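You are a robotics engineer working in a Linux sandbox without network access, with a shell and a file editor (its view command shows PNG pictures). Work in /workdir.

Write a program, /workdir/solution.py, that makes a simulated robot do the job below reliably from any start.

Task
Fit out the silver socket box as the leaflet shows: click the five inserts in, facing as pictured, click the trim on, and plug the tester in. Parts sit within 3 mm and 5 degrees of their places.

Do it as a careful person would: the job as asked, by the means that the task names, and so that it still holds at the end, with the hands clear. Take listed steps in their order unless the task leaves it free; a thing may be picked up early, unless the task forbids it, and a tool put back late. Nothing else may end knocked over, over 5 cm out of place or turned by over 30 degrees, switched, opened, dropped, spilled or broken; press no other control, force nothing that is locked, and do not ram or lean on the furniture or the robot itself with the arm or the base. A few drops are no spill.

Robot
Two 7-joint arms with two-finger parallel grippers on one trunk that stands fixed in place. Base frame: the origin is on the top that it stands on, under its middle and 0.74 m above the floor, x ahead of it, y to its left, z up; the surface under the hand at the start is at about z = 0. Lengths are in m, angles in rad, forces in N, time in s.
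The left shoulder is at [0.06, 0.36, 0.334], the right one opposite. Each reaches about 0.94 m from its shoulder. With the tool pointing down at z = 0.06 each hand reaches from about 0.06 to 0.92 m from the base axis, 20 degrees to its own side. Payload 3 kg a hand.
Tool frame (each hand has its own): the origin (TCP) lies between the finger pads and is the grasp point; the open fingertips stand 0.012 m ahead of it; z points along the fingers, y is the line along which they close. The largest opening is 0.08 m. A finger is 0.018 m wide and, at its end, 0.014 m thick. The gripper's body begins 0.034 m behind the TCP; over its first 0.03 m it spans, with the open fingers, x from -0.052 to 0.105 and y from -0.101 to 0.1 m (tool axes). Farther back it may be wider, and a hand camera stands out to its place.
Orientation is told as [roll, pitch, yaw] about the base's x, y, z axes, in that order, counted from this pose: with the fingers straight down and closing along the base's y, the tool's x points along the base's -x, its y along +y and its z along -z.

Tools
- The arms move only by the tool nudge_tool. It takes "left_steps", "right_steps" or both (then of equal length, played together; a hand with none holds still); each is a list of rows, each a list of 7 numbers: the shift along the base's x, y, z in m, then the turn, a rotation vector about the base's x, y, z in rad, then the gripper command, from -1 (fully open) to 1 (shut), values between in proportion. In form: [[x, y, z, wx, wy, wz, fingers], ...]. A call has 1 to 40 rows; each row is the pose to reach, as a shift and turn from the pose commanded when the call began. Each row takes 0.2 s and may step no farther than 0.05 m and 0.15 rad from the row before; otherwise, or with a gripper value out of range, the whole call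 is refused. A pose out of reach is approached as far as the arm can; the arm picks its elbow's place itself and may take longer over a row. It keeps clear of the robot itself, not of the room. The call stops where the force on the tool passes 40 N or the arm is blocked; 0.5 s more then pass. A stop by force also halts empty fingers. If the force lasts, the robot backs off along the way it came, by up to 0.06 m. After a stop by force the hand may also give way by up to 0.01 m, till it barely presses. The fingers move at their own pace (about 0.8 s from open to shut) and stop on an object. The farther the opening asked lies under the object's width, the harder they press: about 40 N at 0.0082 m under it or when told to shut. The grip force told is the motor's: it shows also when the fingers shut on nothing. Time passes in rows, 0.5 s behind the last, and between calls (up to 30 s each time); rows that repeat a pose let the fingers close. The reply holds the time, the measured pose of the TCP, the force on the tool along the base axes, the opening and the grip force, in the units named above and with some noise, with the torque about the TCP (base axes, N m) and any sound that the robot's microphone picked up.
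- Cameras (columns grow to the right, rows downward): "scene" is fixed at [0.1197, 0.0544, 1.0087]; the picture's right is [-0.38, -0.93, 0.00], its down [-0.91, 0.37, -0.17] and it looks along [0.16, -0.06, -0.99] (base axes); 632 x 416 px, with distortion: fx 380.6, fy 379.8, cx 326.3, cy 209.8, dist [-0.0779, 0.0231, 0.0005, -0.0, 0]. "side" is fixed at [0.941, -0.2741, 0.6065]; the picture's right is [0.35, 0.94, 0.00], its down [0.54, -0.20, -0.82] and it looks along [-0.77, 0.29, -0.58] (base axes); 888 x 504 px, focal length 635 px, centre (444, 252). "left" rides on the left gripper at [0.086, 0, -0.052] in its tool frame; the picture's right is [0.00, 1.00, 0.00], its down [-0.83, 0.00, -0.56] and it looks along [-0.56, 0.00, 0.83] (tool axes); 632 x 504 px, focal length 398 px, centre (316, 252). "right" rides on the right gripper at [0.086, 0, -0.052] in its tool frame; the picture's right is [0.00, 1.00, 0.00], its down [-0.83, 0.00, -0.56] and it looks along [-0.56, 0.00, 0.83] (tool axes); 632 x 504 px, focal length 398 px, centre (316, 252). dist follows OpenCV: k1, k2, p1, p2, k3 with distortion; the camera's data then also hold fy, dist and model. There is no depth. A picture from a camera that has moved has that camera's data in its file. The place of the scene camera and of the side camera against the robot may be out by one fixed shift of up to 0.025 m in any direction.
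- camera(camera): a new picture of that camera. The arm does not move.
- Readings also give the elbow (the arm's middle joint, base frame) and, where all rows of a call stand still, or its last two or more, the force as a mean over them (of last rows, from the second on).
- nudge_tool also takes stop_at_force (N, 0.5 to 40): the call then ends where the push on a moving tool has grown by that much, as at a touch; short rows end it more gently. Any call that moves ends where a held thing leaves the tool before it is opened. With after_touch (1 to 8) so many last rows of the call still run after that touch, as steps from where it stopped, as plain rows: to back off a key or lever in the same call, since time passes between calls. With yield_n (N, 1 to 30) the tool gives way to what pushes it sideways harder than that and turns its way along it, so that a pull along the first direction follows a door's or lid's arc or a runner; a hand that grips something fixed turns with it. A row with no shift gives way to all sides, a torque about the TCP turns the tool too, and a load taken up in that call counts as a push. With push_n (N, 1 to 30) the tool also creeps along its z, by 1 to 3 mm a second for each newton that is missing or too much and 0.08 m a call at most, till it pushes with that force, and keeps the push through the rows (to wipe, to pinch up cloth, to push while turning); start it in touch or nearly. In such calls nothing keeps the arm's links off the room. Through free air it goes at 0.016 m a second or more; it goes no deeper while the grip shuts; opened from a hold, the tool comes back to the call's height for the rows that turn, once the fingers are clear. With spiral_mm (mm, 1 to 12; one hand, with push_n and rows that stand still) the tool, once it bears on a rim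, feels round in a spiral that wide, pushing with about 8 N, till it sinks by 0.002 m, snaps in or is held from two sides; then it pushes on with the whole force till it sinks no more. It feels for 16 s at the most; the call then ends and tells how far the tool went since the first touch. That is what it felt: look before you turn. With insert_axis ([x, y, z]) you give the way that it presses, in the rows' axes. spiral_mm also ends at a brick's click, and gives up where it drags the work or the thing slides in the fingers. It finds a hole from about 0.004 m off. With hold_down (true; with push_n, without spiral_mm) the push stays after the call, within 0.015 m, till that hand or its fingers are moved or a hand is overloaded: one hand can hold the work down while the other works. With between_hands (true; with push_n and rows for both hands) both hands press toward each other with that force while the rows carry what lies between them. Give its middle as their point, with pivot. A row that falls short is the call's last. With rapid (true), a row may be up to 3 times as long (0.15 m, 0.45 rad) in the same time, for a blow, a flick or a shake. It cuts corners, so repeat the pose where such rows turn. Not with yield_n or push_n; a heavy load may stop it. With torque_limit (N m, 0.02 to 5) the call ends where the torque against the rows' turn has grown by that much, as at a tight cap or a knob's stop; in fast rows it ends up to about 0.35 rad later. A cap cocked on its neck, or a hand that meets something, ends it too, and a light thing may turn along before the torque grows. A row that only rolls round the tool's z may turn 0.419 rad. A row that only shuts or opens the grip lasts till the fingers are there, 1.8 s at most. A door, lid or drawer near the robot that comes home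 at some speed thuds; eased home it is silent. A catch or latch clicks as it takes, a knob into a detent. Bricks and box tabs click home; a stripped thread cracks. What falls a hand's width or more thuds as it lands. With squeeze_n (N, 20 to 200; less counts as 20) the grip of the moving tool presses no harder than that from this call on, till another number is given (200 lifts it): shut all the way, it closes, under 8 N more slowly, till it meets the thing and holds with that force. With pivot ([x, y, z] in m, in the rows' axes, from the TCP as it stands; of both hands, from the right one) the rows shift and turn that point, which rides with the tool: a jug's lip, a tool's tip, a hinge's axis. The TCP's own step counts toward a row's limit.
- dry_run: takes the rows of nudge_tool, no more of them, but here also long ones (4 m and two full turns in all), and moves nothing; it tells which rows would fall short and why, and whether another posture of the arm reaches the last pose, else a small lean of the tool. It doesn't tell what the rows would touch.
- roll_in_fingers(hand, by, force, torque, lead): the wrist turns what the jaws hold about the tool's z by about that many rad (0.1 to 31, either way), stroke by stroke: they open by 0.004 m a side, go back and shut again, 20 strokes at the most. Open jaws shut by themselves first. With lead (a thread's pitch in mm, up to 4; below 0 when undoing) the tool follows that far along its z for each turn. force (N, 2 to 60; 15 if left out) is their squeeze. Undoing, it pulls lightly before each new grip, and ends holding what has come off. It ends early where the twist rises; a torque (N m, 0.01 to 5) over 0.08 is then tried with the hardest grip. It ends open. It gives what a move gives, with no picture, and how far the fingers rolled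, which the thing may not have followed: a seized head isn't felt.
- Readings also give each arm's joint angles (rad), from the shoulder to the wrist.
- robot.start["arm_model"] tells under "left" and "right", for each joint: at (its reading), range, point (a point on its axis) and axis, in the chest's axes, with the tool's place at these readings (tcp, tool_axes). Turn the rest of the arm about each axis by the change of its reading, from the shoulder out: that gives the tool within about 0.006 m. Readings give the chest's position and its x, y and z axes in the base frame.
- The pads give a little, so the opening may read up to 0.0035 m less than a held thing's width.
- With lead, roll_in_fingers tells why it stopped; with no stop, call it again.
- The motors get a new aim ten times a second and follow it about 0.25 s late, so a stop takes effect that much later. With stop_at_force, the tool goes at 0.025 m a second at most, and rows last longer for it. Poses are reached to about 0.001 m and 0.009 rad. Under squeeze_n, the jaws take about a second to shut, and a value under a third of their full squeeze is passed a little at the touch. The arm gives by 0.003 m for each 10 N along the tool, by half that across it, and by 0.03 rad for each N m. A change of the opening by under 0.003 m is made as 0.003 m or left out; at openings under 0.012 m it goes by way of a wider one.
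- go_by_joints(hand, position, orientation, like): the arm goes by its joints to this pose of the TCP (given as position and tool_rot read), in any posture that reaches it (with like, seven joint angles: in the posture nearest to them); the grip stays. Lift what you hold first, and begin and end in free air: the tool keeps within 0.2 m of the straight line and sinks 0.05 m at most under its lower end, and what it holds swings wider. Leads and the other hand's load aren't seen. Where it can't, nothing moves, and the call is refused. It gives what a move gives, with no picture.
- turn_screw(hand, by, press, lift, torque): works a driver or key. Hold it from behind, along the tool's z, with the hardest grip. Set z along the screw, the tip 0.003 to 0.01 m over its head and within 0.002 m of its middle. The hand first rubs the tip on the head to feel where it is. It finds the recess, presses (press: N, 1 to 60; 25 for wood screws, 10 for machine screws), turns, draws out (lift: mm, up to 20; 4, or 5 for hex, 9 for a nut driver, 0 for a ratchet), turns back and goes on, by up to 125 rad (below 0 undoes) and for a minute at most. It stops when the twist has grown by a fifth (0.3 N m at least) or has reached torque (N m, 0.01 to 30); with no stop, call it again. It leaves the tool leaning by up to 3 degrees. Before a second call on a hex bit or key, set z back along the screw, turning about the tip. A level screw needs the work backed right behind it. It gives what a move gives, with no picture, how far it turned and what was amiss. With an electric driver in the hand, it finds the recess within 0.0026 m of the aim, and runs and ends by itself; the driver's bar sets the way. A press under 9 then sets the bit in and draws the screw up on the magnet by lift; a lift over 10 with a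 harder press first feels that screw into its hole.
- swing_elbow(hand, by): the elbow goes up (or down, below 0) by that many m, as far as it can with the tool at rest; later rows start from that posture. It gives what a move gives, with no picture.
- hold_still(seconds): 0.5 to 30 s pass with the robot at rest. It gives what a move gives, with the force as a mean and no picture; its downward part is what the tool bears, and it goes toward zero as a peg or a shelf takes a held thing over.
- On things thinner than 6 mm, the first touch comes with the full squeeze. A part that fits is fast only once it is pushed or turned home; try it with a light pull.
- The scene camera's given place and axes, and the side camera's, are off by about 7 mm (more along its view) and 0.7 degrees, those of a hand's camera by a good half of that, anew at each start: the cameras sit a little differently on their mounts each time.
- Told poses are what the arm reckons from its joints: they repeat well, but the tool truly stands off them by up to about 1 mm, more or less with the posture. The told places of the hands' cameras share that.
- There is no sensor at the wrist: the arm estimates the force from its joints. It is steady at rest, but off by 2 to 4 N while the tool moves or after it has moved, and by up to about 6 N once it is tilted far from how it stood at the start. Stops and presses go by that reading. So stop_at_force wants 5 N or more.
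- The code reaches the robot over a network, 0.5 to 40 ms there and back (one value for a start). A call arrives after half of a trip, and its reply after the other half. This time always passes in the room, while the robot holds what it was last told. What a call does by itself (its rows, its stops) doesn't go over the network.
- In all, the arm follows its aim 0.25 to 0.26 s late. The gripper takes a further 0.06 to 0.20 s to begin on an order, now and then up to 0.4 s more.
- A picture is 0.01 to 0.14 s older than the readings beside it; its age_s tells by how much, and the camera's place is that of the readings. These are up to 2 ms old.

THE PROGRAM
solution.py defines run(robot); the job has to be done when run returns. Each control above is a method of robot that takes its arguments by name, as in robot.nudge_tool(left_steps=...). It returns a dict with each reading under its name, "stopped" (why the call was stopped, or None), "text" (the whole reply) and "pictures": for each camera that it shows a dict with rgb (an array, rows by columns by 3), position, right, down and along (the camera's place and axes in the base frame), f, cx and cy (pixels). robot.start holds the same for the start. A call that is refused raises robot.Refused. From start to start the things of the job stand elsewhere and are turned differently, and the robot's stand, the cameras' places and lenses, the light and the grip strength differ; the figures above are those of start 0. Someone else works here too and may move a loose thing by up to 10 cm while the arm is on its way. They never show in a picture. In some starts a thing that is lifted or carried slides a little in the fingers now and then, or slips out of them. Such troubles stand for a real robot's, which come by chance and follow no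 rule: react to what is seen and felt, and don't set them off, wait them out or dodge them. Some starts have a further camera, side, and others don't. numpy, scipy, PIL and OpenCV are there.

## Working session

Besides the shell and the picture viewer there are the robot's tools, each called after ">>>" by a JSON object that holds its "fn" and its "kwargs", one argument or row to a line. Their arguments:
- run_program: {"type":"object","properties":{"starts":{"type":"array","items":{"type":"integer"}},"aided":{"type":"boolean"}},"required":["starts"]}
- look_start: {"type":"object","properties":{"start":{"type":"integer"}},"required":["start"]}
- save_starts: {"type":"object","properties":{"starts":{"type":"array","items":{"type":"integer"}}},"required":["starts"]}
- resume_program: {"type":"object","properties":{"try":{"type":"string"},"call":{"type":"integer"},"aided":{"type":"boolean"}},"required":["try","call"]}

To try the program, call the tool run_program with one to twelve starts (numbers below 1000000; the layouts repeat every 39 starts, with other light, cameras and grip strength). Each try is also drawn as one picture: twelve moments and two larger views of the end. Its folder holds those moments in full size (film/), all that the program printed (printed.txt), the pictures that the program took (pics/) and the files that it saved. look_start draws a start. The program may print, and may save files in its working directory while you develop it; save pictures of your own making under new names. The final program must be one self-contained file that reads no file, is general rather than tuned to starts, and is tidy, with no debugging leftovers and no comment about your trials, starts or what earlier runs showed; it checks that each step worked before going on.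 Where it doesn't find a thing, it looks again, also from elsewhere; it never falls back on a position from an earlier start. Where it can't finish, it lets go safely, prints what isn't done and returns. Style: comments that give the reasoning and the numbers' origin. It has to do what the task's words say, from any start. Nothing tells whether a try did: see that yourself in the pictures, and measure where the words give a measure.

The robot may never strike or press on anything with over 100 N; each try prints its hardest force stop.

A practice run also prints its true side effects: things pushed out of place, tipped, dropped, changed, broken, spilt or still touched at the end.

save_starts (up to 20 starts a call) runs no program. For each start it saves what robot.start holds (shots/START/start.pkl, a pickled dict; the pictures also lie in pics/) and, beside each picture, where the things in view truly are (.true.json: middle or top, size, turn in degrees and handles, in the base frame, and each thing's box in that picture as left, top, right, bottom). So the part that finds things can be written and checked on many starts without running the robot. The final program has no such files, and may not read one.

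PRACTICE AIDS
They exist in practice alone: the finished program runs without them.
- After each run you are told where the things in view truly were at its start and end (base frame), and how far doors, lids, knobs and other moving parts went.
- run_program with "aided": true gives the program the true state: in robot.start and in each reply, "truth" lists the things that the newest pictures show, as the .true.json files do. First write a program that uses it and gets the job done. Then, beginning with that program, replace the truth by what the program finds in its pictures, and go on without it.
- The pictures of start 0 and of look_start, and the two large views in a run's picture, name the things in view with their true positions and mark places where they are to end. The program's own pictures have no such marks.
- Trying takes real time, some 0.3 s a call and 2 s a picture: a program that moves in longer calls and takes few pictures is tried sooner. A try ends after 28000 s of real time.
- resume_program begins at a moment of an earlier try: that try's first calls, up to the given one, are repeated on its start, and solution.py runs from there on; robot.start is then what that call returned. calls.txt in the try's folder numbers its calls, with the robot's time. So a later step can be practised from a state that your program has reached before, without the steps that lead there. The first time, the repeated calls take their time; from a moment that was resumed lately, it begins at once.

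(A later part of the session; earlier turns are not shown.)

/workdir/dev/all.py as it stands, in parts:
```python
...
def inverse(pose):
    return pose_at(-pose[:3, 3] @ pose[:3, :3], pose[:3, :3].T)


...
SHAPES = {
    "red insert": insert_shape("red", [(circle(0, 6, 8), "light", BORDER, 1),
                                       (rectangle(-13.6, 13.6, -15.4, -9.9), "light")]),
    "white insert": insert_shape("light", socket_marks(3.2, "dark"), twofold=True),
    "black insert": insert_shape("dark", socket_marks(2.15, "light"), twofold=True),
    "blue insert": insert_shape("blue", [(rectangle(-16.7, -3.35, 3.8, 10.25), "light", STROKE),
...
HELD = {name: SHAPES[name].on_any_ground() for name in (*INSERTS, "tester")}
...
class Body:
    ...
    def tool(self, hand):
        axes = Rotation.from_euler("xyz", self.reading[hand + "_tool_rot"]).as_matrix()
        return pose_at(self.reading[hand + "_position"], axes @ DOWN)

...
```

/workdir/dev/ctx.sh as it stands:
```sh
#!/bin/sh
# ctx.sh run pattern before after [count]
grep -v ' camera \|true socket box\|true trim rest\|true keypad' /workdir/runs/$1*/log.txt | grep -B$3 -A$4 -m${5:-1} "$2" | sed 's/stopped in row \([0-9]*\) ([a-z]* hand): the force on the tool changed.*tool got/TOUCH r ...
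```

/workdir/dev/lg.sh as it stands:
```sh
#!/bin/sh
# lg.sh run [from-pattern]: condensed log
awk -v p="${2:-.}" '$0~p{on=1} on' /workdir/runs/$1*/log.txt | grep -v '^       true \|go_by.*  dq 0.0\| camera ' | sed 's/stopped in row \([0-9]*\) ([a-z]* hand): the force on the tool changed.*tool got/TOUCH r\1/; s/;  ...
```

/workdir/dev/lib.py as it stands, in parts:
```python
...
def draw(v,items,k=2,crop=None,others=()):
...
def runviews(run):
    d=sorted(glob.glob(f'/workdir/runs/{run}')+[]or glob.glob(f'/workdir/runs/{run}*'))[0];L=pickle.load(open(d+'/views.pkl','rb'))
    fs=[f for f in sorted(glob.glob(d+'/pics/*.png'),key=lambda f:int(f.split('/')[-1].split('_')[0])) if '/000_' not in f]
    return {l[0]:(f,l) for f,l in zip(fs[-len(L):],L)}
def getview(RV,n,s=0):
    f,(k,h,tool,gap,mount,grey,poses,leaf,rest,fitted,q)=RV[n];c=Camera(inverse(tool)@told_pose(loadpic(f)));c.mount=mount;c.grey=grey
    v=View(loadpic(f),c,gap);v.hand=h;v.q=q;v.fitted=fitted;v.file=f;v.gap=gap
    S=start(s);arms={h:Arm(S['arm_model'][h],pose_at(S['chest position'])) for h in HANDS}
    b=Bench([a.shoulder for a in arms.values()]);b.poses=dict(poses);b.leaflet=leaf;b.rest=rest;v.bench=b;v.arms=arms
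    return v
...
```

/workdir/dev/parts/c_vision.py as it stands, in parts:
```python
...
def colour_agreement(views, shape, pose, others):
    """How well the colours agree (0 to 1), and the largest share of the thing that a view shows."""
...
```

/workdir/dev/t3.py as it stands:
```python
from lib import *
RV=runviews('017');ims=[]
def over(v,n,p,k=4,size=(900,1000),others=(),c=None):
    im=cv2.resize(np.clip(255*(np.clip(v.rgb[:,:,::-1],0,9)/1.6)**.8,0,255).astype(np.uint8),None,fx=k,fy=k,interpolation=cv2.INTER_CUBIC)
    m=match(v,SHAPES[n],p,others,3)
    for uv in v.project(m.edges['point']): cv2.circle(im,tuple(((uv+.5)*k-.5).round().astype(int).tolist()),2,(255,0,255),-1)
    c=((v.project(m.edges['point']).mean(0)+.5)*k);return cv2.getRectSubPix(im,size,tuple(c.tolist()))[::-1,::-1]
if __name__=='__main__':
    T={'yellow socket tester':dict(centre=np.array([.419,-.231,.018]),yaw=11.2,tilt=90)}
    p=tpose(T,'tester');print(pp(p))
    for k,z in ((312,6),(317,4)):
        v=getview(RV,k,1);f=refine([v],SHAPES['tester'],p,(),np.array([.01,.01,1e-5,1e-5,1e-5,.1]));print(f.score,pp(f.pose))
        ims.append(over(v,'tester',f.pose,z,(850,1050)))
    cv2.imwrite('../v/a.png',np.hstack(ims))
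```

```bash
cd /workdir && grep -h calibrate runs/024_*/log.txt; dev/lg.sh 024_start5 | tail -12; echo; dev/lg.sh 024_start12 '===== blue' | head -40; echo;  dev/lg.sh 024_start13 '===== white' | head -90
```

```text
calibrate 3 0.85 [300.5 -25.   41.1   0.   -0.4  89.8] mount [-3.2 -4.1  1.9  0.1  0.6  0.4] (0.8s)
calibrate 3 0.86 [299.6 -25.5  41.1   0.1  -0.4  89.6] mount [-4.  -7.  -7.8  0.   0.2  0.3] (0.8s)
calibrate 3 0.86 [299.8  75.   41.4  -0.   -0.3 -90.2] mount [ 5.5  3.5 -2.6 -0.3 -0.4 -0.3] (0.8s)
calibrate 3 0.91 [299.7  75.3  41.4  -0.   -0.3 -90.2] mount [ -1.6   0.7 -10.    0.2  -0.4  -0.2] (0.8s)
calibrate 3 0.83 [250.1 125.9  41.5   0.    0.  -90.7] mount [ 1.2  4.7 -0.9 -0.3 -0.2 -0.1] (0.8s)
calibrate 3 0.81 [250.8 127.4  41.5   0.    0.  -90. ] mount [-0.7  3.4 -0.2 -0.1 -0.4 -0.2] (0.9s)
calibrate 3 0.83 [300.4 -24.5  40.8   0.    0.7  89.8] mount [ 0.7 -2.1 -5.8 -0.2 -0.8 -0.4] (0.8s)
calibrate 3 0.88 [300.1 -24.8  40.8   0.    0.7  90.5] mount [-2.2  2.1 -8.1  0.  -0.8 -0.5] (0.8s)
calibrate 3 0.88 [249.7  24.7  42.1  -0.    0.2 -89.7] mount [ 1.5 -2.4  2.3 -0.8  0.4  0.2] (0.8s)
calibrate 3 0.84 [249.9  24.5  42.1  -0.    0.2 -90.1] mount [-1.4  4.5 -3.2  0.1  0.7  0.4] (0.9s)
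calibrate 3 0.85 [249.7 175.1  41.5   0.   -0.1 -90.1] mount [ 0.1  0.3  2.3 -0.1  0.2  0.1] (0.9s)
calibrate 3 0.86 [300.8 -25.   42.8   0.   -0.4  89.9] mount [-1.5  2.2  1.7  0.5 -0.3 -0.2] (0.8s)
calibrate 3 0.84 [300.  -27.6  42.8   0.   -0.4  90.1] mount [-6.1 -1.7  0.1  0.2  0.8  0.6] (0.9s)
calibrate 3 0.89 [300.5  25.1  42.1  -0.    0.3 -90.1] mount [-1.4  0.8  0.8 -0.1 -0.1 -0. ] (0.8s)
calibrate 3 0.89 [299.9  25.   42.1  -0.    0.3 -90.1] mount [-2.1  2.2  1.  -0.3  0.2  0.1] (0.8s)
 #1 t2 nudge l [491.4 457.1 420.4] [0. 0. 0.] F [ 0.6 1. -4.8] gap 79.9 
 #2 t3 nudge r [557. -54.3 419.9] [ 0. -0.1 0. ] F [ 0.2 -0.4 0.8] gap 79.9 
find_leaflet 0.32 [520. 275. 0. 0. 0. -88.2] 
calibrate 3 0.85 [249.7 175.1 41.5 0. -0.1 -90.1] mount [ 0.1 0.3 2.3 -0.1 0.2 0.1] 
TROUBLE no arm can stand there
TROUBLE no arm can stand there
TROUBLE no arm can stand there

===== blue insert
next_move blue insert right take [ 67. 186.9 38.4 180. -35. 169.1] goal [299.5 23.3 30.6 -0. -0.3 -90.2] slack 0.018000000000000002 open 0.061 
refit tester 0.89 [156.6 191.5 17.8 90. -0. -74.6] d[ 0.8 2.2 0.1 -0. 0. 0.7] 
refit blue insert 0.88 [ 66.8 189.5 19. -0. 0. 79.5] d[ 1.5 2.3 0.1 -0. -0. 0.4] 
 #132 t248 nudge r [109.2 178.8 99.7] [ 0.1 34.9 -10.8] F [ 1.1 2.2 -1.7] gap 60.8 
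 #133 t250 nudge r [ 94.8 183.5 77.7] [ 0.1 34.9 -10.8] F [ 1.5 2.7 -1.1] gap 60.8 
TROUBLE the fingers did not get round it
 #134 t253 nudge r [128.7 176.7 127.8] [ 0.1 34.8 -10.8] F [ 1. 2. -3.] gap 60.8 
 #135 t255 go_by r [179.1 93.4 238.9] [ 0.1 35.1 -10.7] F [ 0.4 1.6 -3.3] gap 60.8 dq 0.10
 #138 t259 nudge r [127.6 129.5 235.5] [ -0.2 -0.7 134.8] F [-1.9 0.1 -0.4] gap 79.7 
find blue insert False 0.89 [ 66.9 189.8 18.8 0. 0. 79.3] 
refit blue insert 0.00 [299.5 23.3 30.6 -0. -0. -90.2] d[ 0. 0. 0. 0.3 -0. -0. ] 
find_seated blue insert 0.00 [299.5 23.3 30.6 -0. -0.3 -90.2] d[0. 0. 0. 0. 0. 0.] 
refit blue insert 0.00 [299.3 -28.7 30.9 -0. -0. -90.2] d[ 0. 0. 0. 0.3 -0. -0. ] 
find_seated blue insert 0.00 [299.3 -28.7 30.9 -0. -0.3 -90.2] d[0. 0. 0. 0. 0. 0.] 
next_move blue insert right take [ 69. 189.4 37.9 -180. -45. 169.3] goal [299.5 23.3 30.6 -0. -0.3 -90.2] slack 0.018000000000000002 open 0.061 
refit tester 0.95 [156.6 191.3 17.8 89.9 0. -74.3] d[ 0.1 -0.2 -0. 0. 0. 0.3] 
refit blue insert 0.79 [ 66.8 189.2 19. -0. 0. 79.3] d[-0.1 -0.6 0.2 -0. -0. 0.1] 
 #143 t266 nudge r [121.5 179.3 90.6] [ -0.1 45.1 -10.8] F [ 1.4 0.4 -0.4] gap 60.8 
 #144 t268 nudge r [ 92.7 184. 62.8] [ -0.1 45.1 -10.8] F [ 0.9 0.5 -1.3] gap 60.8 
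 #145 t270 nudge r [ 88.8 185.6 59.2] [ -0.1 45.1 -10.8] F [ 0.8 1. -1.8] gap 60.8 
TROUBLE the fingers did not get round it
 #146 t273 nudge r [130.7 177.4 101. ] [ -0.1 45.1 -10.8] F [-0.7 0.7 -1.3] gap 60.8 
 #147 t277 nudge r [144.2 174.7 115.3] [ -0.1 45.1 -10.7] F [ 0. 2. -1.8] gap 60.8 
 #148 t282 nudge r [158. 172.1 129.5] [ -0.1 45.1 -10.8] F [-0.6 2.8 -2.7] gap 60.8 
 #149 t286 nudge r [171.9 170.1 143.5] [ -0.1 45.1 -10.8] F [ 0.9 2.3 -1.8] gap 60.8 
TROUBLE the right arm found no way
find blue insert False 0.90 [ 65.3 188.7 18.9 0. -0. 79.4] 
refit blue insert 0.00 [299.5 23.3 30.6 -0. -0. -90.2] d[ 0. 0. 0. 0.3 -0. -0. ] 
find_seated blue insert 0.00 [299.5 23.3 30.6 -0. -0.3 -90.2] d[0. 0. 0. 0. 0. 0.] 
refit blue insert 0.00 [299.3 -28.7 30.9 -0. -0. -90.2] d[ 0. 0. 0. 0.3 -0. -0. ] 
find_seated blue insert 0.00 [299.3 -28.7 30.9 -0. -0.3 -90.2] d[0. 0. 0. 0. 0. 0.] 
next_move blue insert right take [ 77.4 186.5 38.6 180. -25. 169.4] goal [299.5 23.3 30.6 -0. -0.3 -90.2] slack 0.018000000000000002 open 0.061 (1.1s)
 #157 t302 nudge r [108.3 180.9 106.4] [ 0.1 24.9 -10.3] F [ 1.5 1.2 -1.3] gap 79.7 
refit tester 0.84 [156.6 191.3 17.8 90. -0. -75.6] d[-0. -0.1 0. -0. -0. -1.3] 
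refit blue insert 0.89 [ 66.7 189.3 19. -0. 0. 79.3] d[ 1.4 0.6 0.1 -0. -0. -0.1] 
 #159 t304 nudge r [108.3 180.9 106.3] [ 0.1 24.9 -10.3] F [ 1.6 1.4 -1.3] gap 60.8 
 #160 t305 nudge r [102.8 182. 93.7] [ 0. 24.9 -10.8] F [1.8 1.3 0.4] gap 60.8 
TROUBLE the fingers did not get round it
 #161 t308 nudge r [127.7 177.4 148.3] [ 0. 24.9 -10.8] F [ 1.6 0.3 -1.3] gap 60.8 

===== white insert
next_move white insert right take [ 194.8 293. 43.4 -180. -35. 109.6] goal [250.9 179.4 30.5 -0. -0. 90. ] slack 0.018000000000000002 open 0.061 
refit white insert 0.72 [194.3 294.2 19. -0. -0. 18.9] d[-0. -0.4 0.1 0. 0. -0.7] 
refit blue insert 0.87 [ 236. 393.4 19. -0. -0.1 -152.7] d[-0.5 -0.3 0.1 -0. 0.1 -0.9] 
refit green insert 0.78 [ 192.7 205.4 19. -0. -0.1 -176.7] d[-1.2 -0.4 0.1 0. 0.1 -0.4] 
 #73 t147 nudge r [209.2 252.1 104.7] [ 0. 35.1 -70.5] F [ 2.2 0.7 -0.6] gap 60.8 
 #74 t149 nudge r [201.5 274.1 71.7] [ 0. 35.1 -70.9] F [ 0.8 -0.1 -0.4] gap 60.8 
 #75 t152 nudge r [194.8 292.4 44.2] [ -0.3 34.7 -71.5] F [ 0.6 0.3 -0.1] gap 60.8 
find_held white insert 0.40 d[-0.5 0.3 1. 0. 0. -0. ] 
 #77 t154 nudge r [194.8 292.3 44.2] [ -0.2 34.7 -71.5] F [0.7 0.2 0. ] gap 44.0 
 #78 t162 nudge r [287.1 59.4 112.5] [ 0.2 34.8 133.6] F [1.5 0.2 1.6] gap 44.0 
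 #79 t168 nudge r [253.2 179.7 112.3] [ 0.2 35.1 -0.1] F [1.8 0.7 0.3] gap 44.0 
find_held white insert 0.32 d[ 0.2 0.6 -0.2 0. 0. 0. ] 
TROUBLE it cannot be made out between the fingers
 #81 t176 nudge r [280.8 79.3 113.4] [ -0.3 35.2 161.8] F [ 1.4 -0.8 1.3] gap 44.0 
 #82 t183 nudge r [195.3 293.1 54. ] [ -0.4 34.7 -71.7] F [ 1.2 0.1 -0.7] gap 44.0 
 #83 t184 nudge r [194.7 292.3 44.6] [ -0.4 34.6 -71.2] F [ 1.3 0.6 -0.1] gap 44.0 
 #84 t186 nudge r [194.6 292.3 44.6] [ -0.4 34.6 -71.2] F [1.3 0.6 0.2] gap 52.8 
 #85 t189 nudge r [206.4 260. 94.2] [ -0.4 34.7 -71.2] F [ 1.1 -0.1 0. ] gap 52.8 
 #87 t194 nudge r [254.6 233.4 235. ] [ -0.1 -0.8 134.9] F [ 0.6 -0.1 1.4] gap 80.0 
find white insert False 0.86 [ 194.6 295. 18.8 -0. 0. -161.4] 
refit white insert 0.09 [251.6 178.5 39. -5.3 5.1 0.2] d[ 0.8 -0.9 8.5 -0.2 8.1 90.4] 
find_seated white insert 0.11 [251.6 178.5 39. -5.3 5.1 0.2] d[ 0.8 -0.9 8.5 -0.2 8.1 90.4] 
refit white insert 0.06 [251.8 126.7 29.8 -3.5 2.8 178.4] d[ 1. -0.7 -0.7 5. 0.6 -91.4] 
find_seated white insert 0.07 [251.8 126.7 29.8 -3.5 2.8 178.4] d[ 1. -0.7 -0.7 5. 0.6 -91.4] 
refit white insert 0.00 [250.8 75.4 30.5 0. 0. -90. ] d[ 0. 0. 0. -0. 0. -0.] 
find_seated white insert 0.00 [250.8 75.4 30.5 0. 0. -90. ] d[0. 0. 0. 0. 0. 0.] 
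refit white insert 0.00 [250.8 23.4 30.4 0. 0. -90. ] d[ 0. 0. 0. -0. 0. -0.] 
find_seated white insert 0.00 [250.8 23.4 30.4 0. 0. -90. ] d[0. 0. 0. 0. 0. 0.] 
next_move white insert right take [ 195.3 295.2 38.7 -180. 15. 18.6] goal [250.9 179.4 30.5 0. 0. -90. ] slack 0.018000000000000002 open 0.051 
refit green insert 0.88 [ 193.3 204.7 19. -0.1 0. -176. ] d[ 0.5 -0.8 -0. 0. -0.1 0.6] 
refit white insert 0.83 [ 194.8 292.8 19. -0. 0. -161.4] d[ 0.2 -2.1 0.1 -0. 0. -0. ] 
 #93 t201 nudge r [213.7 301.4 111.1] [ 0. -14.8 -161.3] F [2.5 0.4 1.3] gap 50.8 
 #94 t203 nudge r [203.8 296.1 72.7] [ -0.2 -15.3 -161.2] F [2.4 0.2 0.2] gap 50.8 
 #95 t206 nudge r [195.5 293.1 38.6] [ 0. -14.8 -161.3] F [1.3 1.3 1. ] gap 50.8 
find_held white insert 0.74 d[-1. 0.8 0.8 -0. -0. 0. ] 
 #97 t208 nudge r [195.6 293.1 38.8] [ 0.1 -14.8 -161.8] F [ 0.9 0.7 -0.2] gap 44.0 
 #98 t216 nudge r [250.2 181.1 107.5] [ -0.1 -15.3 -89.8] F [ 0.9 -0.7 0.9] gap 44.0 
find_held white insert 0.75 d[ 0.1 0.2 0. 0. -0. -0. ] 
box_in [ 0.1 -2. -0.6 -0.1 0. -0.5] 
 #100 t218 nudge r [250.3 179. 83. ] [ -0.1 -15.3 -90.3] F [1.6 0.3 1.2] gap 44.0 
find_held white insert 0.71 d[-0. 0. 0. 0. 0. 0.] 
box_in [ 0.2 -2.3 -0.6 -0.1 0. -0.6] 
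 #102 t220 nudge r [249.8 178.8 78. ] [ 0.2 -15. -90.5] F [1.4 0.9 1.3] gap 44.0 TOUCH r8 
 #103 t239 nudge r [250.3 177.3 56.7] [ -0.1 -15.3 -88.2] F [ -5.3 -16.1 12.5] gap 44.0 
 #104 t240 nudge r [252.2 180.2 56.5] [ -0.3 -15.4 -85.5] F [ 0.9 -5.8 9.3] gap 52.8 
 #105 t243 nudge r [250.2 196.6 112.3] [ -0.7 -15.2 -85. ] F [ 0.6 -0.3 0.1] gap 53.2 
 #107 t246 nudge r [250.8 179.1 121.1] [ 0. 0.1 -90.2] F [1.2 0.5 0. ] gap 80.0 
refit white insert 0.77 [250.2 176.6 29.5 -0. -0.1 -90.6] d[-0.7 -2.7 -1. -0.1 0.1 -0.5] 
find_seated white insert 0.77 [250.7 179.2 33.5 0. 0. -90. ] d[-0.1 -0.2 3. 0. -0. 0. ] 
refit white insert 0.82 [250. 174.4 28.8 -0.5 -4.5 -90.8] d[-0.9 -5. -7.4 -4.5 0.5 -0.7] 
find_seated white insert 0.87 [250. 174.4 28.8 -0.5 -4.5 -90.8] d[-0.9 -5. -7.4 -4.5 0.5 -0.7] 
TROUBLE it does not sit in its place
find white insert False 0.16 [334.3 48.8 19. -0. 0. -88.7] 
refit white insert 0.89 [248.9 176.6 27. -0. -0. -90.8] d[-2. -2.7 -3.5 -0. 0. -0.7] 
find_seated white insert 0.91 [248.9 176.6 27. -0. -0. -90.8] d[-2. -2.7 -3.5 -0. 0. -0.7] 
refit white insert 0.02 [248.7 133. 34.7 -1.5 11.2 -91.8] d[-2.1 5.6 4.2 11.2 1.4 -1.6] 
find_seated white insert 0.13 [250.8 127.4 32. 0. 0. -90. ] d[-0. -0. 1.5 -0. -0. -0. ] 
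refit white insert 0.22 [248.2 73.5 33.6 -0.4 -9.5 -90.3] d[-2.6 -1.9 3.1 -9.5 0.4 -0.3] 
find_seated white insert 0.18 [250.8 75.4 29.1 0. 0. -90. ] d[-0. 0. -1.3 -0. -0. -0. ] 
refit white insert 0.15 [252.5 27.4 33.1 -2.9 -4. 178.9] d[ 1.7 4.1 2.6 -0.9 5.5 -91.1] 
find_seated white insert 0.17 [252.5 27.4 33.1 -2.9 -4. 178.9] d[ 1.7 4.1 2.6 -0.9 5.5 -91.1] 
next_move white insert NONE 
TROUBLE no way to take it
find white insert False 0.12 [360.3 44.1 19. -0. 0. 29.7] 
refit white insert 0.92 [249.2 176.3 26.7 0. -0. -90.9] d[-1.7 -3.1 -3.8 -0. 0. -0.9] 
find_seated white insert 0.94 [249.2 176.3 26.7 0. -0. -90.9] d[-1.7 -3.1 -3.8 -0. 0. -0.9] 
refit white insert 0.08 [248.4 131.7 32.7 9.9 5.7 -4.5] d[-2.4 4.3 2.2 12. -3.7 84.8] 
find_seated white insert 0.09 [250.8 127.4 28.4 0. 0. -90. ] d[ 0. 0. -2. -0. 0. -0.] 
refit white insert 0.16 [247.9 72.7 30.2 -4.3 -6.2 -86.5] d[-2.9 -2.7 -0.3 -6.4 4.1 3.3] 
find_seated white insert 0.16 [250.8 75.3 30.9 0. 0. -90. ] d[-0. -0. 0.4 0. -0. 0. ] 
refit white insert 0.13 [250. 20.9 30.3 -2.6 -6.1 -79.3] d[-0.7 -2.4 -0.1 -6.4 2.1 10.5] 
find_seated white insert 0.12 [250.8 23.4 31.1 0. 0. -90. ] d[-0. 0. 0.7 -0. -0. -0. ] 
next_move white insert NONE 
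TROUBLE no way to take it
find white insert False 0.12 [355.8 40.5 19. 0. 0. -70.5] 
refit white insert 0.95 [249.2 176.2 26.3 -0. -0. -90.7] d[-1.6 -3.1 -4.2 -0. 0. -0.7] 
find_seated white insert 0.97 [249.2 176.2 26.3 -0. -0. -90.7] d[-1.6 -3.1 -4.2 -0. 0. -0.7] 
refit white insert 0.06 [248.7 130.4 30.5 -1.2 9.4 -92.1] d[-2.1 3.1 0. 9.4 1.1 -2. ] 
find_seated white insert 0.11 [250.8 127.4 28.5 0. 0. -90. ] d[-0. 0. -2. -0. 0. 0.] 
refit white insert 0.20 [247.9 71.2 31.3 1. 10.6 89.7] d[ -2.9 -4.1 0.8 1.5 16.5 178.9] 
find_seated white insert 0.22 [247.9 71.2 31.3 1. 10.6 89.7] d[ -2.9 -4.1 0.8 1.5 16.5 178.9] 
refit white insert 0.11 [250.2 25.2 33.5 4.3 -0.8 -86.9] d[-0.6 1.8 3. -0.7 -4.3 3.1] 
find_seated white insert 0.13 [250.7 23.4 31.2 0. 0. -90. ] d[-0. 0. 0.7 -0. -0. -0. ] 
next_move white insert NONE 
TROUBLE no way to take it
find white insert False 0.10 [356.3 39.9 19. 0. 0. 107.6] 
refit white insert 0.92 [249.1 176.4 26.6 -0. -0. -90.6] d[-1.8 -2.9 -3.9 -0. 0. -0.6] 
find_seated white insert 0.94 [249.1 176.4 26.6 -0. -0. -90.6] d[-1.8 -2.9 -3.9 -0. 0. -0.6] 
refit white insert 0.04 [248.2 130.2 30.3 -2.4 8.9 -91.4] d[-2.6 2.8 -0.2 8.9 2.3 -1.2] 
```

```bash
cd /workdir && dev/ctx.sh 024_start9 'cannot be made out' 10 3;  dev/ctx.sh 024_start9 'could not be set down' 22 3 | tail -28;  dev/ctx.sh 024_start2 'does not sit' 12 10; grep -h 'next_move\|TROUBLE' runs/024_start9/log.txt | tail -14
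```

```text
find black insert False 0.26 [ 773.3 -600.2 19. -0. 0. -90.8] 
===== red insert
next_move red insert left take [ 217.1 -271.6 38.9 180. 15. 77.5] goal [300.1 129. 31.6 -0. 0.3 -90.1] slack 0.018000000000000002 open 0.061 
 #30 t56 go_by l [ 220.9 -253. 111.4] [ 0.1 -14.9 -102.7] F [ 1.3 2.7 -0.4] gap 79.9 dq 0.01
refit red insert 0.96 [ 216.8 -275.3 19. 0. 0. -102.4] d[-0.1 -3. 0. 0. 0. 0.1] 
 #32 t58 nudge l [ 221. -252.8 111.4] [ 0.1 -14.9 -102.6] F [ 1.5 2.6 -0.4] gap 60.9 
 #33 t60 nudge l [ 219. -265.4 72.9] [ 0.1 -14.9 -102.6] F [0.2 0.5 2. ] gap 60.9 
 true red breaker insert (0.256, -0.349, 0.019, -105.0, 0)
 #34 t63 nudge l [ 217.4 -274.4 38.6] [ -0.2 -15. -102.3] F [ 2.5 -0.2 1.9] gap 60.9 
find_held red insert 0.01 d[ 0. 0. -0. 0. 0. 0.] 
TROUBLE it cannot be made out between the fingers
 #36 t66 nudge l [ 220.7 -259.4 96.3] [ -0.2 -15. -102.3] F [ 0.5 0.2 -2.5] gap 60.9 
 #37 t68 go_by l [ 245.2 -151.3 217.2] [ -0.1 -15. -102.3] F [-0.3 1. 0.8] gap 60.9 dq 0.01
 #38 t70 go_by l [ 249.4 -275.7 250.4] [ -0.3 14.4 179.8] F [-0.7 0.3 -2. ] gap 60.9 dq 0.03
===== tester
next_move tester left take [ 32.7 -172.9 33.5 -180. -25. -112.6] goal [ 390. -360. 17.8 90. 0. -45. ] slack 0 open 0.051 (4.0s)
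 #240 t454 go_by r [ 370.5 -360.4 438.4] [0. 0. 0.2] F [ 0.6 1.3 -0.5] gap 79.9 dq 0.01
 #241 t457 go_by l [482.6 100.6 269.4] [ 6.2 32.6 -136.8] F [ 3.8 0.3 -0.7] gap 79.9 dq 0.04
 #242 t460 go_by l [ 45.1 -143.8 101. ] [-0.2 24.9 67.2] F [2. 3.4 0.2] gap 79.9 dq 0.01
refit tester 0.42 [ 33.4 -176.7 18. 93.3 -1.3 -108.9] d[ 1.2 -2.6 0.3 -2.3 -2.6 3.8] 
find tester False 0.59 [ 32.6 -176.6 17.8 90. -0. -110.5] 
refit tester 0.76 [ 31.8 -177. 19.5 86.2 0.2 -113.3] d[ 0. -0. -0. -0. -0. -0.1] 
 #244 t463 nudge l [ 45. -143.7 101.1] [-0.2 24.9 67.2] F [2. 3.5 0.3] gap 50.7 
 #245 t465 nudge l [ 41.2 -163.5 67.1] [ 4.2 24.8 68.6] F [1.5 3.9 1.5] gap 50.7 
 #246 t468 nudge l [ 32.9 -176.6 35.6] [ 4.2 24.8 68.6] F [0.8 2.7 2.4] gap 50.7 
find_held tester 0.57 d[ 0.5 -0.9 -0.4 0. -0. 0. ] 
 #248 t470 nudge l [ 33. -176.5 35.6] [ 4.2 24.8 68.6] F [0.9 2.7 2.3] gap 35.7 
 #249 t478 nudge l [ 307.3 -104.4 103. ] [ 1.9 24.5 107.6] F [-0.2 3.5 0. ] gap 35.7 
 true yellow socket tester (0.317, -0.102, 0.086, -73.0, 92)
 #250 t484 nudge l [ 388.9 -359.1 100.5] [ -0.1 25. 135. ] F [3.1 1.6 1.2] gap 35.7 
 true yellow socket tester (0.397, -0.352, 0.084, -45.0, 94)
find_held tester 0.73 d[ 0.1 0.1 -0.7 0. 0. -0. ] 
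 #252 t486 nudge l [ 388.5 -359.7 62.8] [ -0.1 25. 135. ] F [0.6 1.7 0.5] gap 35.7 
 true yellow socket tester (0.397, -0.353, 0.046, -45.0, 94)
 #253 t490 nudge l [ 387.6 -360.4 36.5] [ 0.2 25.1 135.1] F [ 2.4 1.6 -0.4] gap 35.7 TOUCH r16 
 true yellow socket tester (0.396, -0.354, 0.019, -45.0, 93)
TROUBLE it could not be set down
 #254 t499 nudge l [240.5 -73.5 103.7] [ 2.4 24.8 95.4] F [ 1.2 2. -0.7] gap 35.4 
 true yellow socket tester (0.249, -0.074, 0.083, -86.0, 88)
 #255 t505 nudge l [ 33.6 -176.8 45.3] [ 4.3 24.9 68.5] F [0.5 3.3 1.7] gap 35.4 
 #226 t412 nudge l [249.9 25.1 57.3] [ 0. 0.4 -89.9] F [ 1.2 -0.4 0.2] gap 65.8 
 #227 t413 nudge l [250. 25. 57.2] [ 0. 0.4 -90.4] F [0.6 0.2 0.1] gap 56.6 
 #228 t418 nudge l [249.9 25. 56.1] [ -0.1 0.4 -90.5] F [ 2.5 -1.3 0.3] gap 56.6 TOUCH r19 HEARD snap 
 true black trim frame (0.25, 0.025, 0.046, -90.0, 0)
 #229 t419 nudge l [250.9 24.7 56.1] [ -0.1 0.4 -90. ] F [ 1.8 0. -0.5] gap 65.8 
 #230 t422 nudge l [250.9 24.2 116.3] [ -0.1 0.4 -90. ] F [ 0.7 -0.3 -0.8] gap 65.8 
 #231 t424 go_by l [202. 24.5 212.9] [0.3 4. 0.1] F [0.8 0.3 0. ] gap 65.8 dq 0.01
 #232 t426 nudge l [201.9 24.5 212.9] [-0.2 4.1 0. ] F [ 1.2 0. -0.3] gap 79.8 
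refit trim 0.84 [248.4 24.5 48.9 -3.1 0.1 -90.3] d[-1.4 -0. 2.8 -0.1 3.1 -0.2] 
find_seated trim 0.86 [248.4 24.5 48.9 -3.1 0.1 -90.3] d[-1.4 -0. 2.8 -0.1 3.1 -0.2] 
refit trim 0.84 [248.4 24.5 49. 3.2 -0.1 89.7] d[-1.2 0.2 1.5 -0.1 3.2 -0.1] 
find_seated trim 0.82 [249.6 24.3 46.8 0. -0.1 89.8] d[ 0.1 0. -0.6 0. 0. -0.1] 
TROUBLE it does not sit in its place
 #234 t427 go_by l [216.8 24.9 250.7] [-0.1 14.1 -0.1] F [ 1. -2. 0.] gap 79.8 dq 0.00
refit trim 0.38 [242.7 26.2 12.4 3.9 2.2 89.3] d[ 0.5 1.4 -3.6 -2.2 3.9 -0.5] 
find trim False 0.00 None (1.4s)
refit trim 0.88 [248.8 24.8 50.1 -5. 0.2 -90.3] d[-1.1 0.3 4. 0.1 5. -0.2] 
find_seated trim 0.83 [250. 24.5 46.5 -0. 0.2 -90.2] d[ 0.1 -0. 0.5 0. 0. -0.1] 
 #236 t431 go_by l [250.4 24.4 116.5] [ -0.1 0.1 -90. ] F [ 0.8 -0.7 -1.5] gap 79.8 dq 0.05
refit trim 0.92 [249.5 24. 46.2 0. 0. -90.1] d[-0.4 -0.5 0.2 -0.1 -0. -0.1] 
find_seated trim 0.94 [249.5 24.2 46.5 -0. 0.1 -90.1] d[-0.3 -0.3 0.5 -0. 0. -0. ] 
refit trim 0.92 [249.5 24. 46.2 0. 0. -90.1] d[-0.5 -0.4 -0.3 -0.1 -0. 0.1] 
find_seated trim 0.93 [249.6 24.2 46.5 -0. 0.2 -90.2] d[-0.4 -0.3 0. -0. 0. 0. ] 
next_move trim right take [ 409.    52.8   26.  -180.     0.   -91.6] goal [299.9  24.9  46.1   0.   -0.3  89.9] slack 0.003 open 0.074 (0.3s)
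next_move tester left take [  32.7 -172.9   33.5 -180.   -25.  -112.6] goal [ 390.  -360.    17.8   90.     0.   -45. ] slack 0 open 0.051 (4.0s)
TROUBLE it could not be set down
TROUBLE the left arm found no way
TROUBLE the left arm found no way
TROUBLE the left arm found no way
next_move tester left take [  30.1 -174.1   33.2  180.   -35.  -114. ] goal [ 390.  -360.    17.8   90.     0.   -45. ] slack 0 open 0.051 (6.1s)
TROUBLE it could not be set down
next_move tester NONE (5.6s)
TROUBLE no way to take it
next_move tester left take [  29.4 -176.4   33.5  180.   -25.  -113.6] goal [ 390.  -360.    17.8   90.     0.   -45. ] slack 0 open 0.051 (6.0s)
TROUBLE it could not be set down
next_move tester left take [  29.8 -175.4   33.2  180.   -35.  -114.7] goal [ 390.  -360.    17.8   90.     0.   -45. ] slack 0 open 0.051 (6.1s)
next_move tester right take [ 386.8 -363.2   19.5  180.   -55.    45. ] goal [300.   76.8  68.9  -0.    0.3 -90.1] slack 0.006 open 0.056 (0.6s)
```

```bash
cd /workdir/dev && cat mkres.py sn1.py probe.py | head -80; grep -n "^ *13[2-4]\|^ *14[4-6]" ../runs/024_start12/calls.txt | cut -c1-400; dev=1; ./ctx.sh 024_start9 'left arm found no way' 8 24; cat > u1.py <<'E'
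from t3 import *
RV=runviews('024_start13');v=getview(RV,76,0);hold=inverse(v.bench.poses['white insert'])@v.tool;SHAPES['x']=HELD['white insert'];ims=[]
for k in (76,80):
    v=getview(RV,k,0);p=v.tool@inverse(hold);print(colour_agreement([v],SHAPES['x'],p,()));ims.append(draw(v,[('x',p)],2)[:800,200:1100])
cv2.imwrite('../v/b.png',np.hstack(ims))
E
python u1.py
```

```text
# mkres.py run camcall snippet.py -> res.py (restores the state stored at that camera call, then runs snippet(f))
import sys,glob,pickle,base64
d=glob.glob(f'/workdir/runs/{sys.argv[1]}*')[0];L=pickle.load(open(d+'/views.pkl','rb'));n=int(sys.argv[2])
L=[l for l in L if l[0]<=n];cams={l[1]:(l[4].tolist(),l[5].tolist()) for l in L};l=L[-1]
st=dict(cams=cams,poses={k:v.tolist() for k,v in l[6].items()},leaf=l[7].tolist(),rest=l[8].tolist(),fitted=l[9])
open('/workdir/dev/res.py','w').write(f'''
_ST={st!r}
{open(sys.argv[3]).read()}
def _run(robot):
    f=Fitter(robot)
    for h,(m,g) in _ST['cams'].items(): f.body.cameras[h].mount=np.array(m);f.body.cameras[h].grey=np.array(g,np.float32)
    f.bench.poses={{k:np.array(v) for k,v in _ST['poses'].items()}};f.bench.leaflet=np.array(_ST['leaf']);f.bench.rest=np.array(_ST['rest']);f.fitted=_ST['fitted']
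    for h in HANDS: f.body.asked_gap[h]=f.body.gap(h)
    snippet(f)
''')
def snippet(f):
    b=f.body;h='left';a=f.arms[h];R=b.robot
    np.set_printoptions(precision=2)
    def go(q,t,like=None):
        r=b.go(h,a.pose(q),q if like is None else like);print(t,q,r,b.joints(h) if r else '');return r
    q0=b.joints(h);print(q0)
    p=np.array([-1.14,.85,1.58,2.83,-1.31,.82,-3.11])
    for k in range(2): go(p,'again')
    rng=np.random.default_rng(0)
    for k in range(6):
        if go(p+rng.normal(0,.003,7),'tiny'): b.go(h,a.pose(q0),q0)
    for j in range(7):
        for d in (-.15,.15):
            q=p+d*np.eye(7)[j]
            if a.pose(q)[2,3]>.085 and go(q,f'j{j} {d} z {a.pose(q)[2,3]:.3f}'): b.go(h,a.pose(q0),q0)
    T=a.pose(p)
    try:
        r=R.go_by_joints(hand=h,position=T[:3,3].tolist(),orientation=Rotation.from_matrix(T[:3,:3]@DOWN).as_euler("xyz").tolist());print('nolike',r['left_joint angles'])
    except R.Refused as e: print('nolike',e)

def _run(robot):
    f=Fitter(robot);f.fold();b=f.body;R=b.robot.r;P=f.planner
    np.set_printoptions(precision=2)
    for h in HANDS:
        a=f.arms[h]
        for lean,yaw in ((45,0),(55,-50),(15,180),(45,-90)):
            ax=turn(yaw*DEG*Z)@turn(lean*DEG*Y*(1 if yaw!=180 else -1))@DOWN
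            d=turn((yaw if yaw!=180 else 0)*DEG*Z)@X
            T=pose_at(np.array([.06,.36,.05])+.25*d,ax)
            S=sorted(P.stances(h,[shifted(T,.1*Z)],PARK),key=lambda s:s.cost)
            if not S: print(h,lean,yaw,'no stance');continue
            try: f.travel(h,S[0].posture)
            except Trouble as e: print(e);continue
            cur=b.tool(h);rs=np.arange(.25,.07,-.005)
            poses=[shifted(T,(r-.25)*d) for r in rs]
            r=R.dry_run(**{h+'_steps':[[*offset(cur,p),-1] for p in poses]})
            print(h,lean,yaw,r['text'][:700])
            q,good=a.follow(b.joints(h)[None],np.array([[*line(cur,offset(cur,T),4),*poses]]))
            print('  spare',(P.spare(h,q[0,4:],Solids([]))*1000).round().astype(int).tolist())
            print('  hand',(clearance(Solids(f.bench.trunk),np.array(poses),PALM)*1000).round().astype(int).tolist())
        f.park(h)
132:132 248.3 s nudge_tool
133:133 250.0 s nudge_tool
134:134 253.0 s nudge_tool
144:144 268.4 s nudge_tool
145:145 269.8 s nudge_tool
146:146 272.8 s nudge_tool
 #262 t520 go_by l [472.5 202.6 934.7] [ 78.5 20.3 -83.3] F [ 0.6 -1.3 -2.4] gap 43.2 dq 0.02
 #263 t523 go_by l [-119.1 189.7 995. ] [ 75.5 -2.4 -173.5] F [0.3 1.9 1. ] gap 43.2 dq 1.00
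 REFUSED go_by_joints it found no way there; nothing moved [0.08532491564460962, -1.3968314728665698, 1.3664920359062547, 2.2888473803685105, 1.303896517683225, 1.5940659
 #264 t525 go_by l [-265.7 107.9 770.5] [ 49.8 -15.3 -154.9] F [ 2.9 3.1 -0.1] gap 43.2 dq 0.17
 #265 t527 go_by l [-239.6 -44. 487.7] [ 18.8 -14.8 -107.5] F [1.7 1.7 0.1] gap 43.2 dq 0.12
 REFUSED go_by_joints it found no way there; nothing moved [0.08532491564460962, -1.3968314728665698, 1.3664920359062547, 2.2888473803685105, 1.303896517683225, 1.5940659
 #266 t528 go_by l [-188.7 -79.2 396.7] [ 11. -10.8 -87.5] F [ 2.1 2.5 -0.2] gap 43.2 dq 0.05
 REFUSED go_by_joints it found no way there; nothing moved [0.2865499437630731, -1.2832209819110465, 1.2669946906041698, 2.1825649202456736, 1.0769310117888167, 1.5450439
TROUBLE the left arm found no way
 REFUSED go_by_joints it found no way there; nothing moved [0.1496753705751656, -1.0679724589636543, 1.435212160763874, 2.310588208393826, 1.1025326658611372, 1.317988652
 REFUSED go_by_joints it found no way there; nothing moved [0.1496753705751656, -1.0679724589636543, 1.435212160763874, 2.310588208393826, 1.1025326658611372, 1.317988652
 REFUSED go_by_joints it found no way there; nothing moved [0.3313376852875828, -1.0959862294818272, 1.305606080381937, 2.196294104196913, 0.9572663329305686, 1.389494326
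TROUBLE the left arm found no way
 REFUSED go_by_joints it found no way there; nothing moved [1.1010263310715085, -1.229262867167415, 0.741829464259379, 2.2958739883807477, 0.030731232791747033, 1.7861915
 REFUSED go_by_joints it found no way there; nothing moved [0.7054733207109856, -1.1334920749730368, 0.8733809569147221, 1.9093431105193002, 0.42327129436664973, 1.511166
 REFUSED go_by_joints it found no way there; nothing moved [0.5242222815772766, -1.1930364444503296, 0.9403235817182933, 1.9016705124254856, 0.5619056041231865, 1.7032491
TROUBLE the left arm found no way
 REFUSED go_by_joints it found no way there; nothing moved [0.3071328565904693, -1.4425782732044539, 0.8483534822766899, 1.8426290900861526, 0.9089483118914563, 1.5437281
 #267 t534 go_by l [-173.4 17.6 523.5] [ 34.8 -20.4 -94.4] F [0.9 1. 0.4] gap 43.2 dq 0.32
 #268 t536 go_by l [-149.9 174.9 647.1] [ 53.5 -32.7 -97.8] F [ 2. -1.6 -1. ] gap 43.2 dq 0.96
 #269 t538 go_by l [ 98.6 157. 574.1] [ 5.8 -35.6 -23.8] F [-0.2 1.1 0.4] gap 43.2 dq 1.19
 #270 t540 go_by l [152.2 83.5 492. ] [ -7.3 -3.5 -14.4] F [-0.3 2.2 -0.3] gap 43.2 dq 0.00
 #271 t542 go_by l [152.8 25.1 371.1] [ 0.1 29.1 -0.2] F [0.1 3.1 0.6] gap 43.2 dq 0.01
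 #272 t543 nudge l [152.7 25.3 371.1] [ 0.1 29.1 -0.2] F [-0.7 1.6 0.3] gap 79.9 
find tester False 0.88 [ 29.4 -175.7 17.8 90. 0. -114. ] 
refit tester 0.00 [298.8 75. 68.8 -3.5 0. -93.3] d[-1.2 -1.8 -0. -0.1 3.4 -3.2] 
find_seated tester 0.00 [300. 76.8 68.5 -0. 0.3 -90.1] d[ 0. -0. -0.3 0. 0. 0. ] 
next_move tester left take [ 30.1 -174.1 33.2 180. -35. -114. ] goal [ 390. -360. 17.8 90. 0. -45. ] slack 0 open 0.051 (6.1s)
 #274 t552 go_by l [309.5 -5.2 252.4] [ 21.6 15.2 -75.9] F [1.5 0.9 2.2] gap 79.9 dq 0.02
 #275 t554 go_by l [ 257.9 -136.5 146.6] [ 9.7 30.7 176.4] F [2.9 0.8 0.7] gap 79.9 dq 0.01
 #276 t556 go_by l [ 47.1 -134.5 94.9] [ 0.2 35.1 66.1] F [0.7 0.5 0.1] gap 79.9 dq 0.01
refit tester 0.71 [ 30.2 -176.7 18.9 86.8 -1.3 -114.5] d[ 0.8 -1. 1.1 0.2 3.5 -0.6] 
 #278 t559 nudge l [ 47.4 -134.6 94.9] [ 0.3 35. 66.3] F [ 0.7 0.8 -0.1] gap 51.0 
(np.float64(0.19986053676156748), np.float64(1.0))
(np.float64(0.12468065380505916), np.float64(1.0))
```

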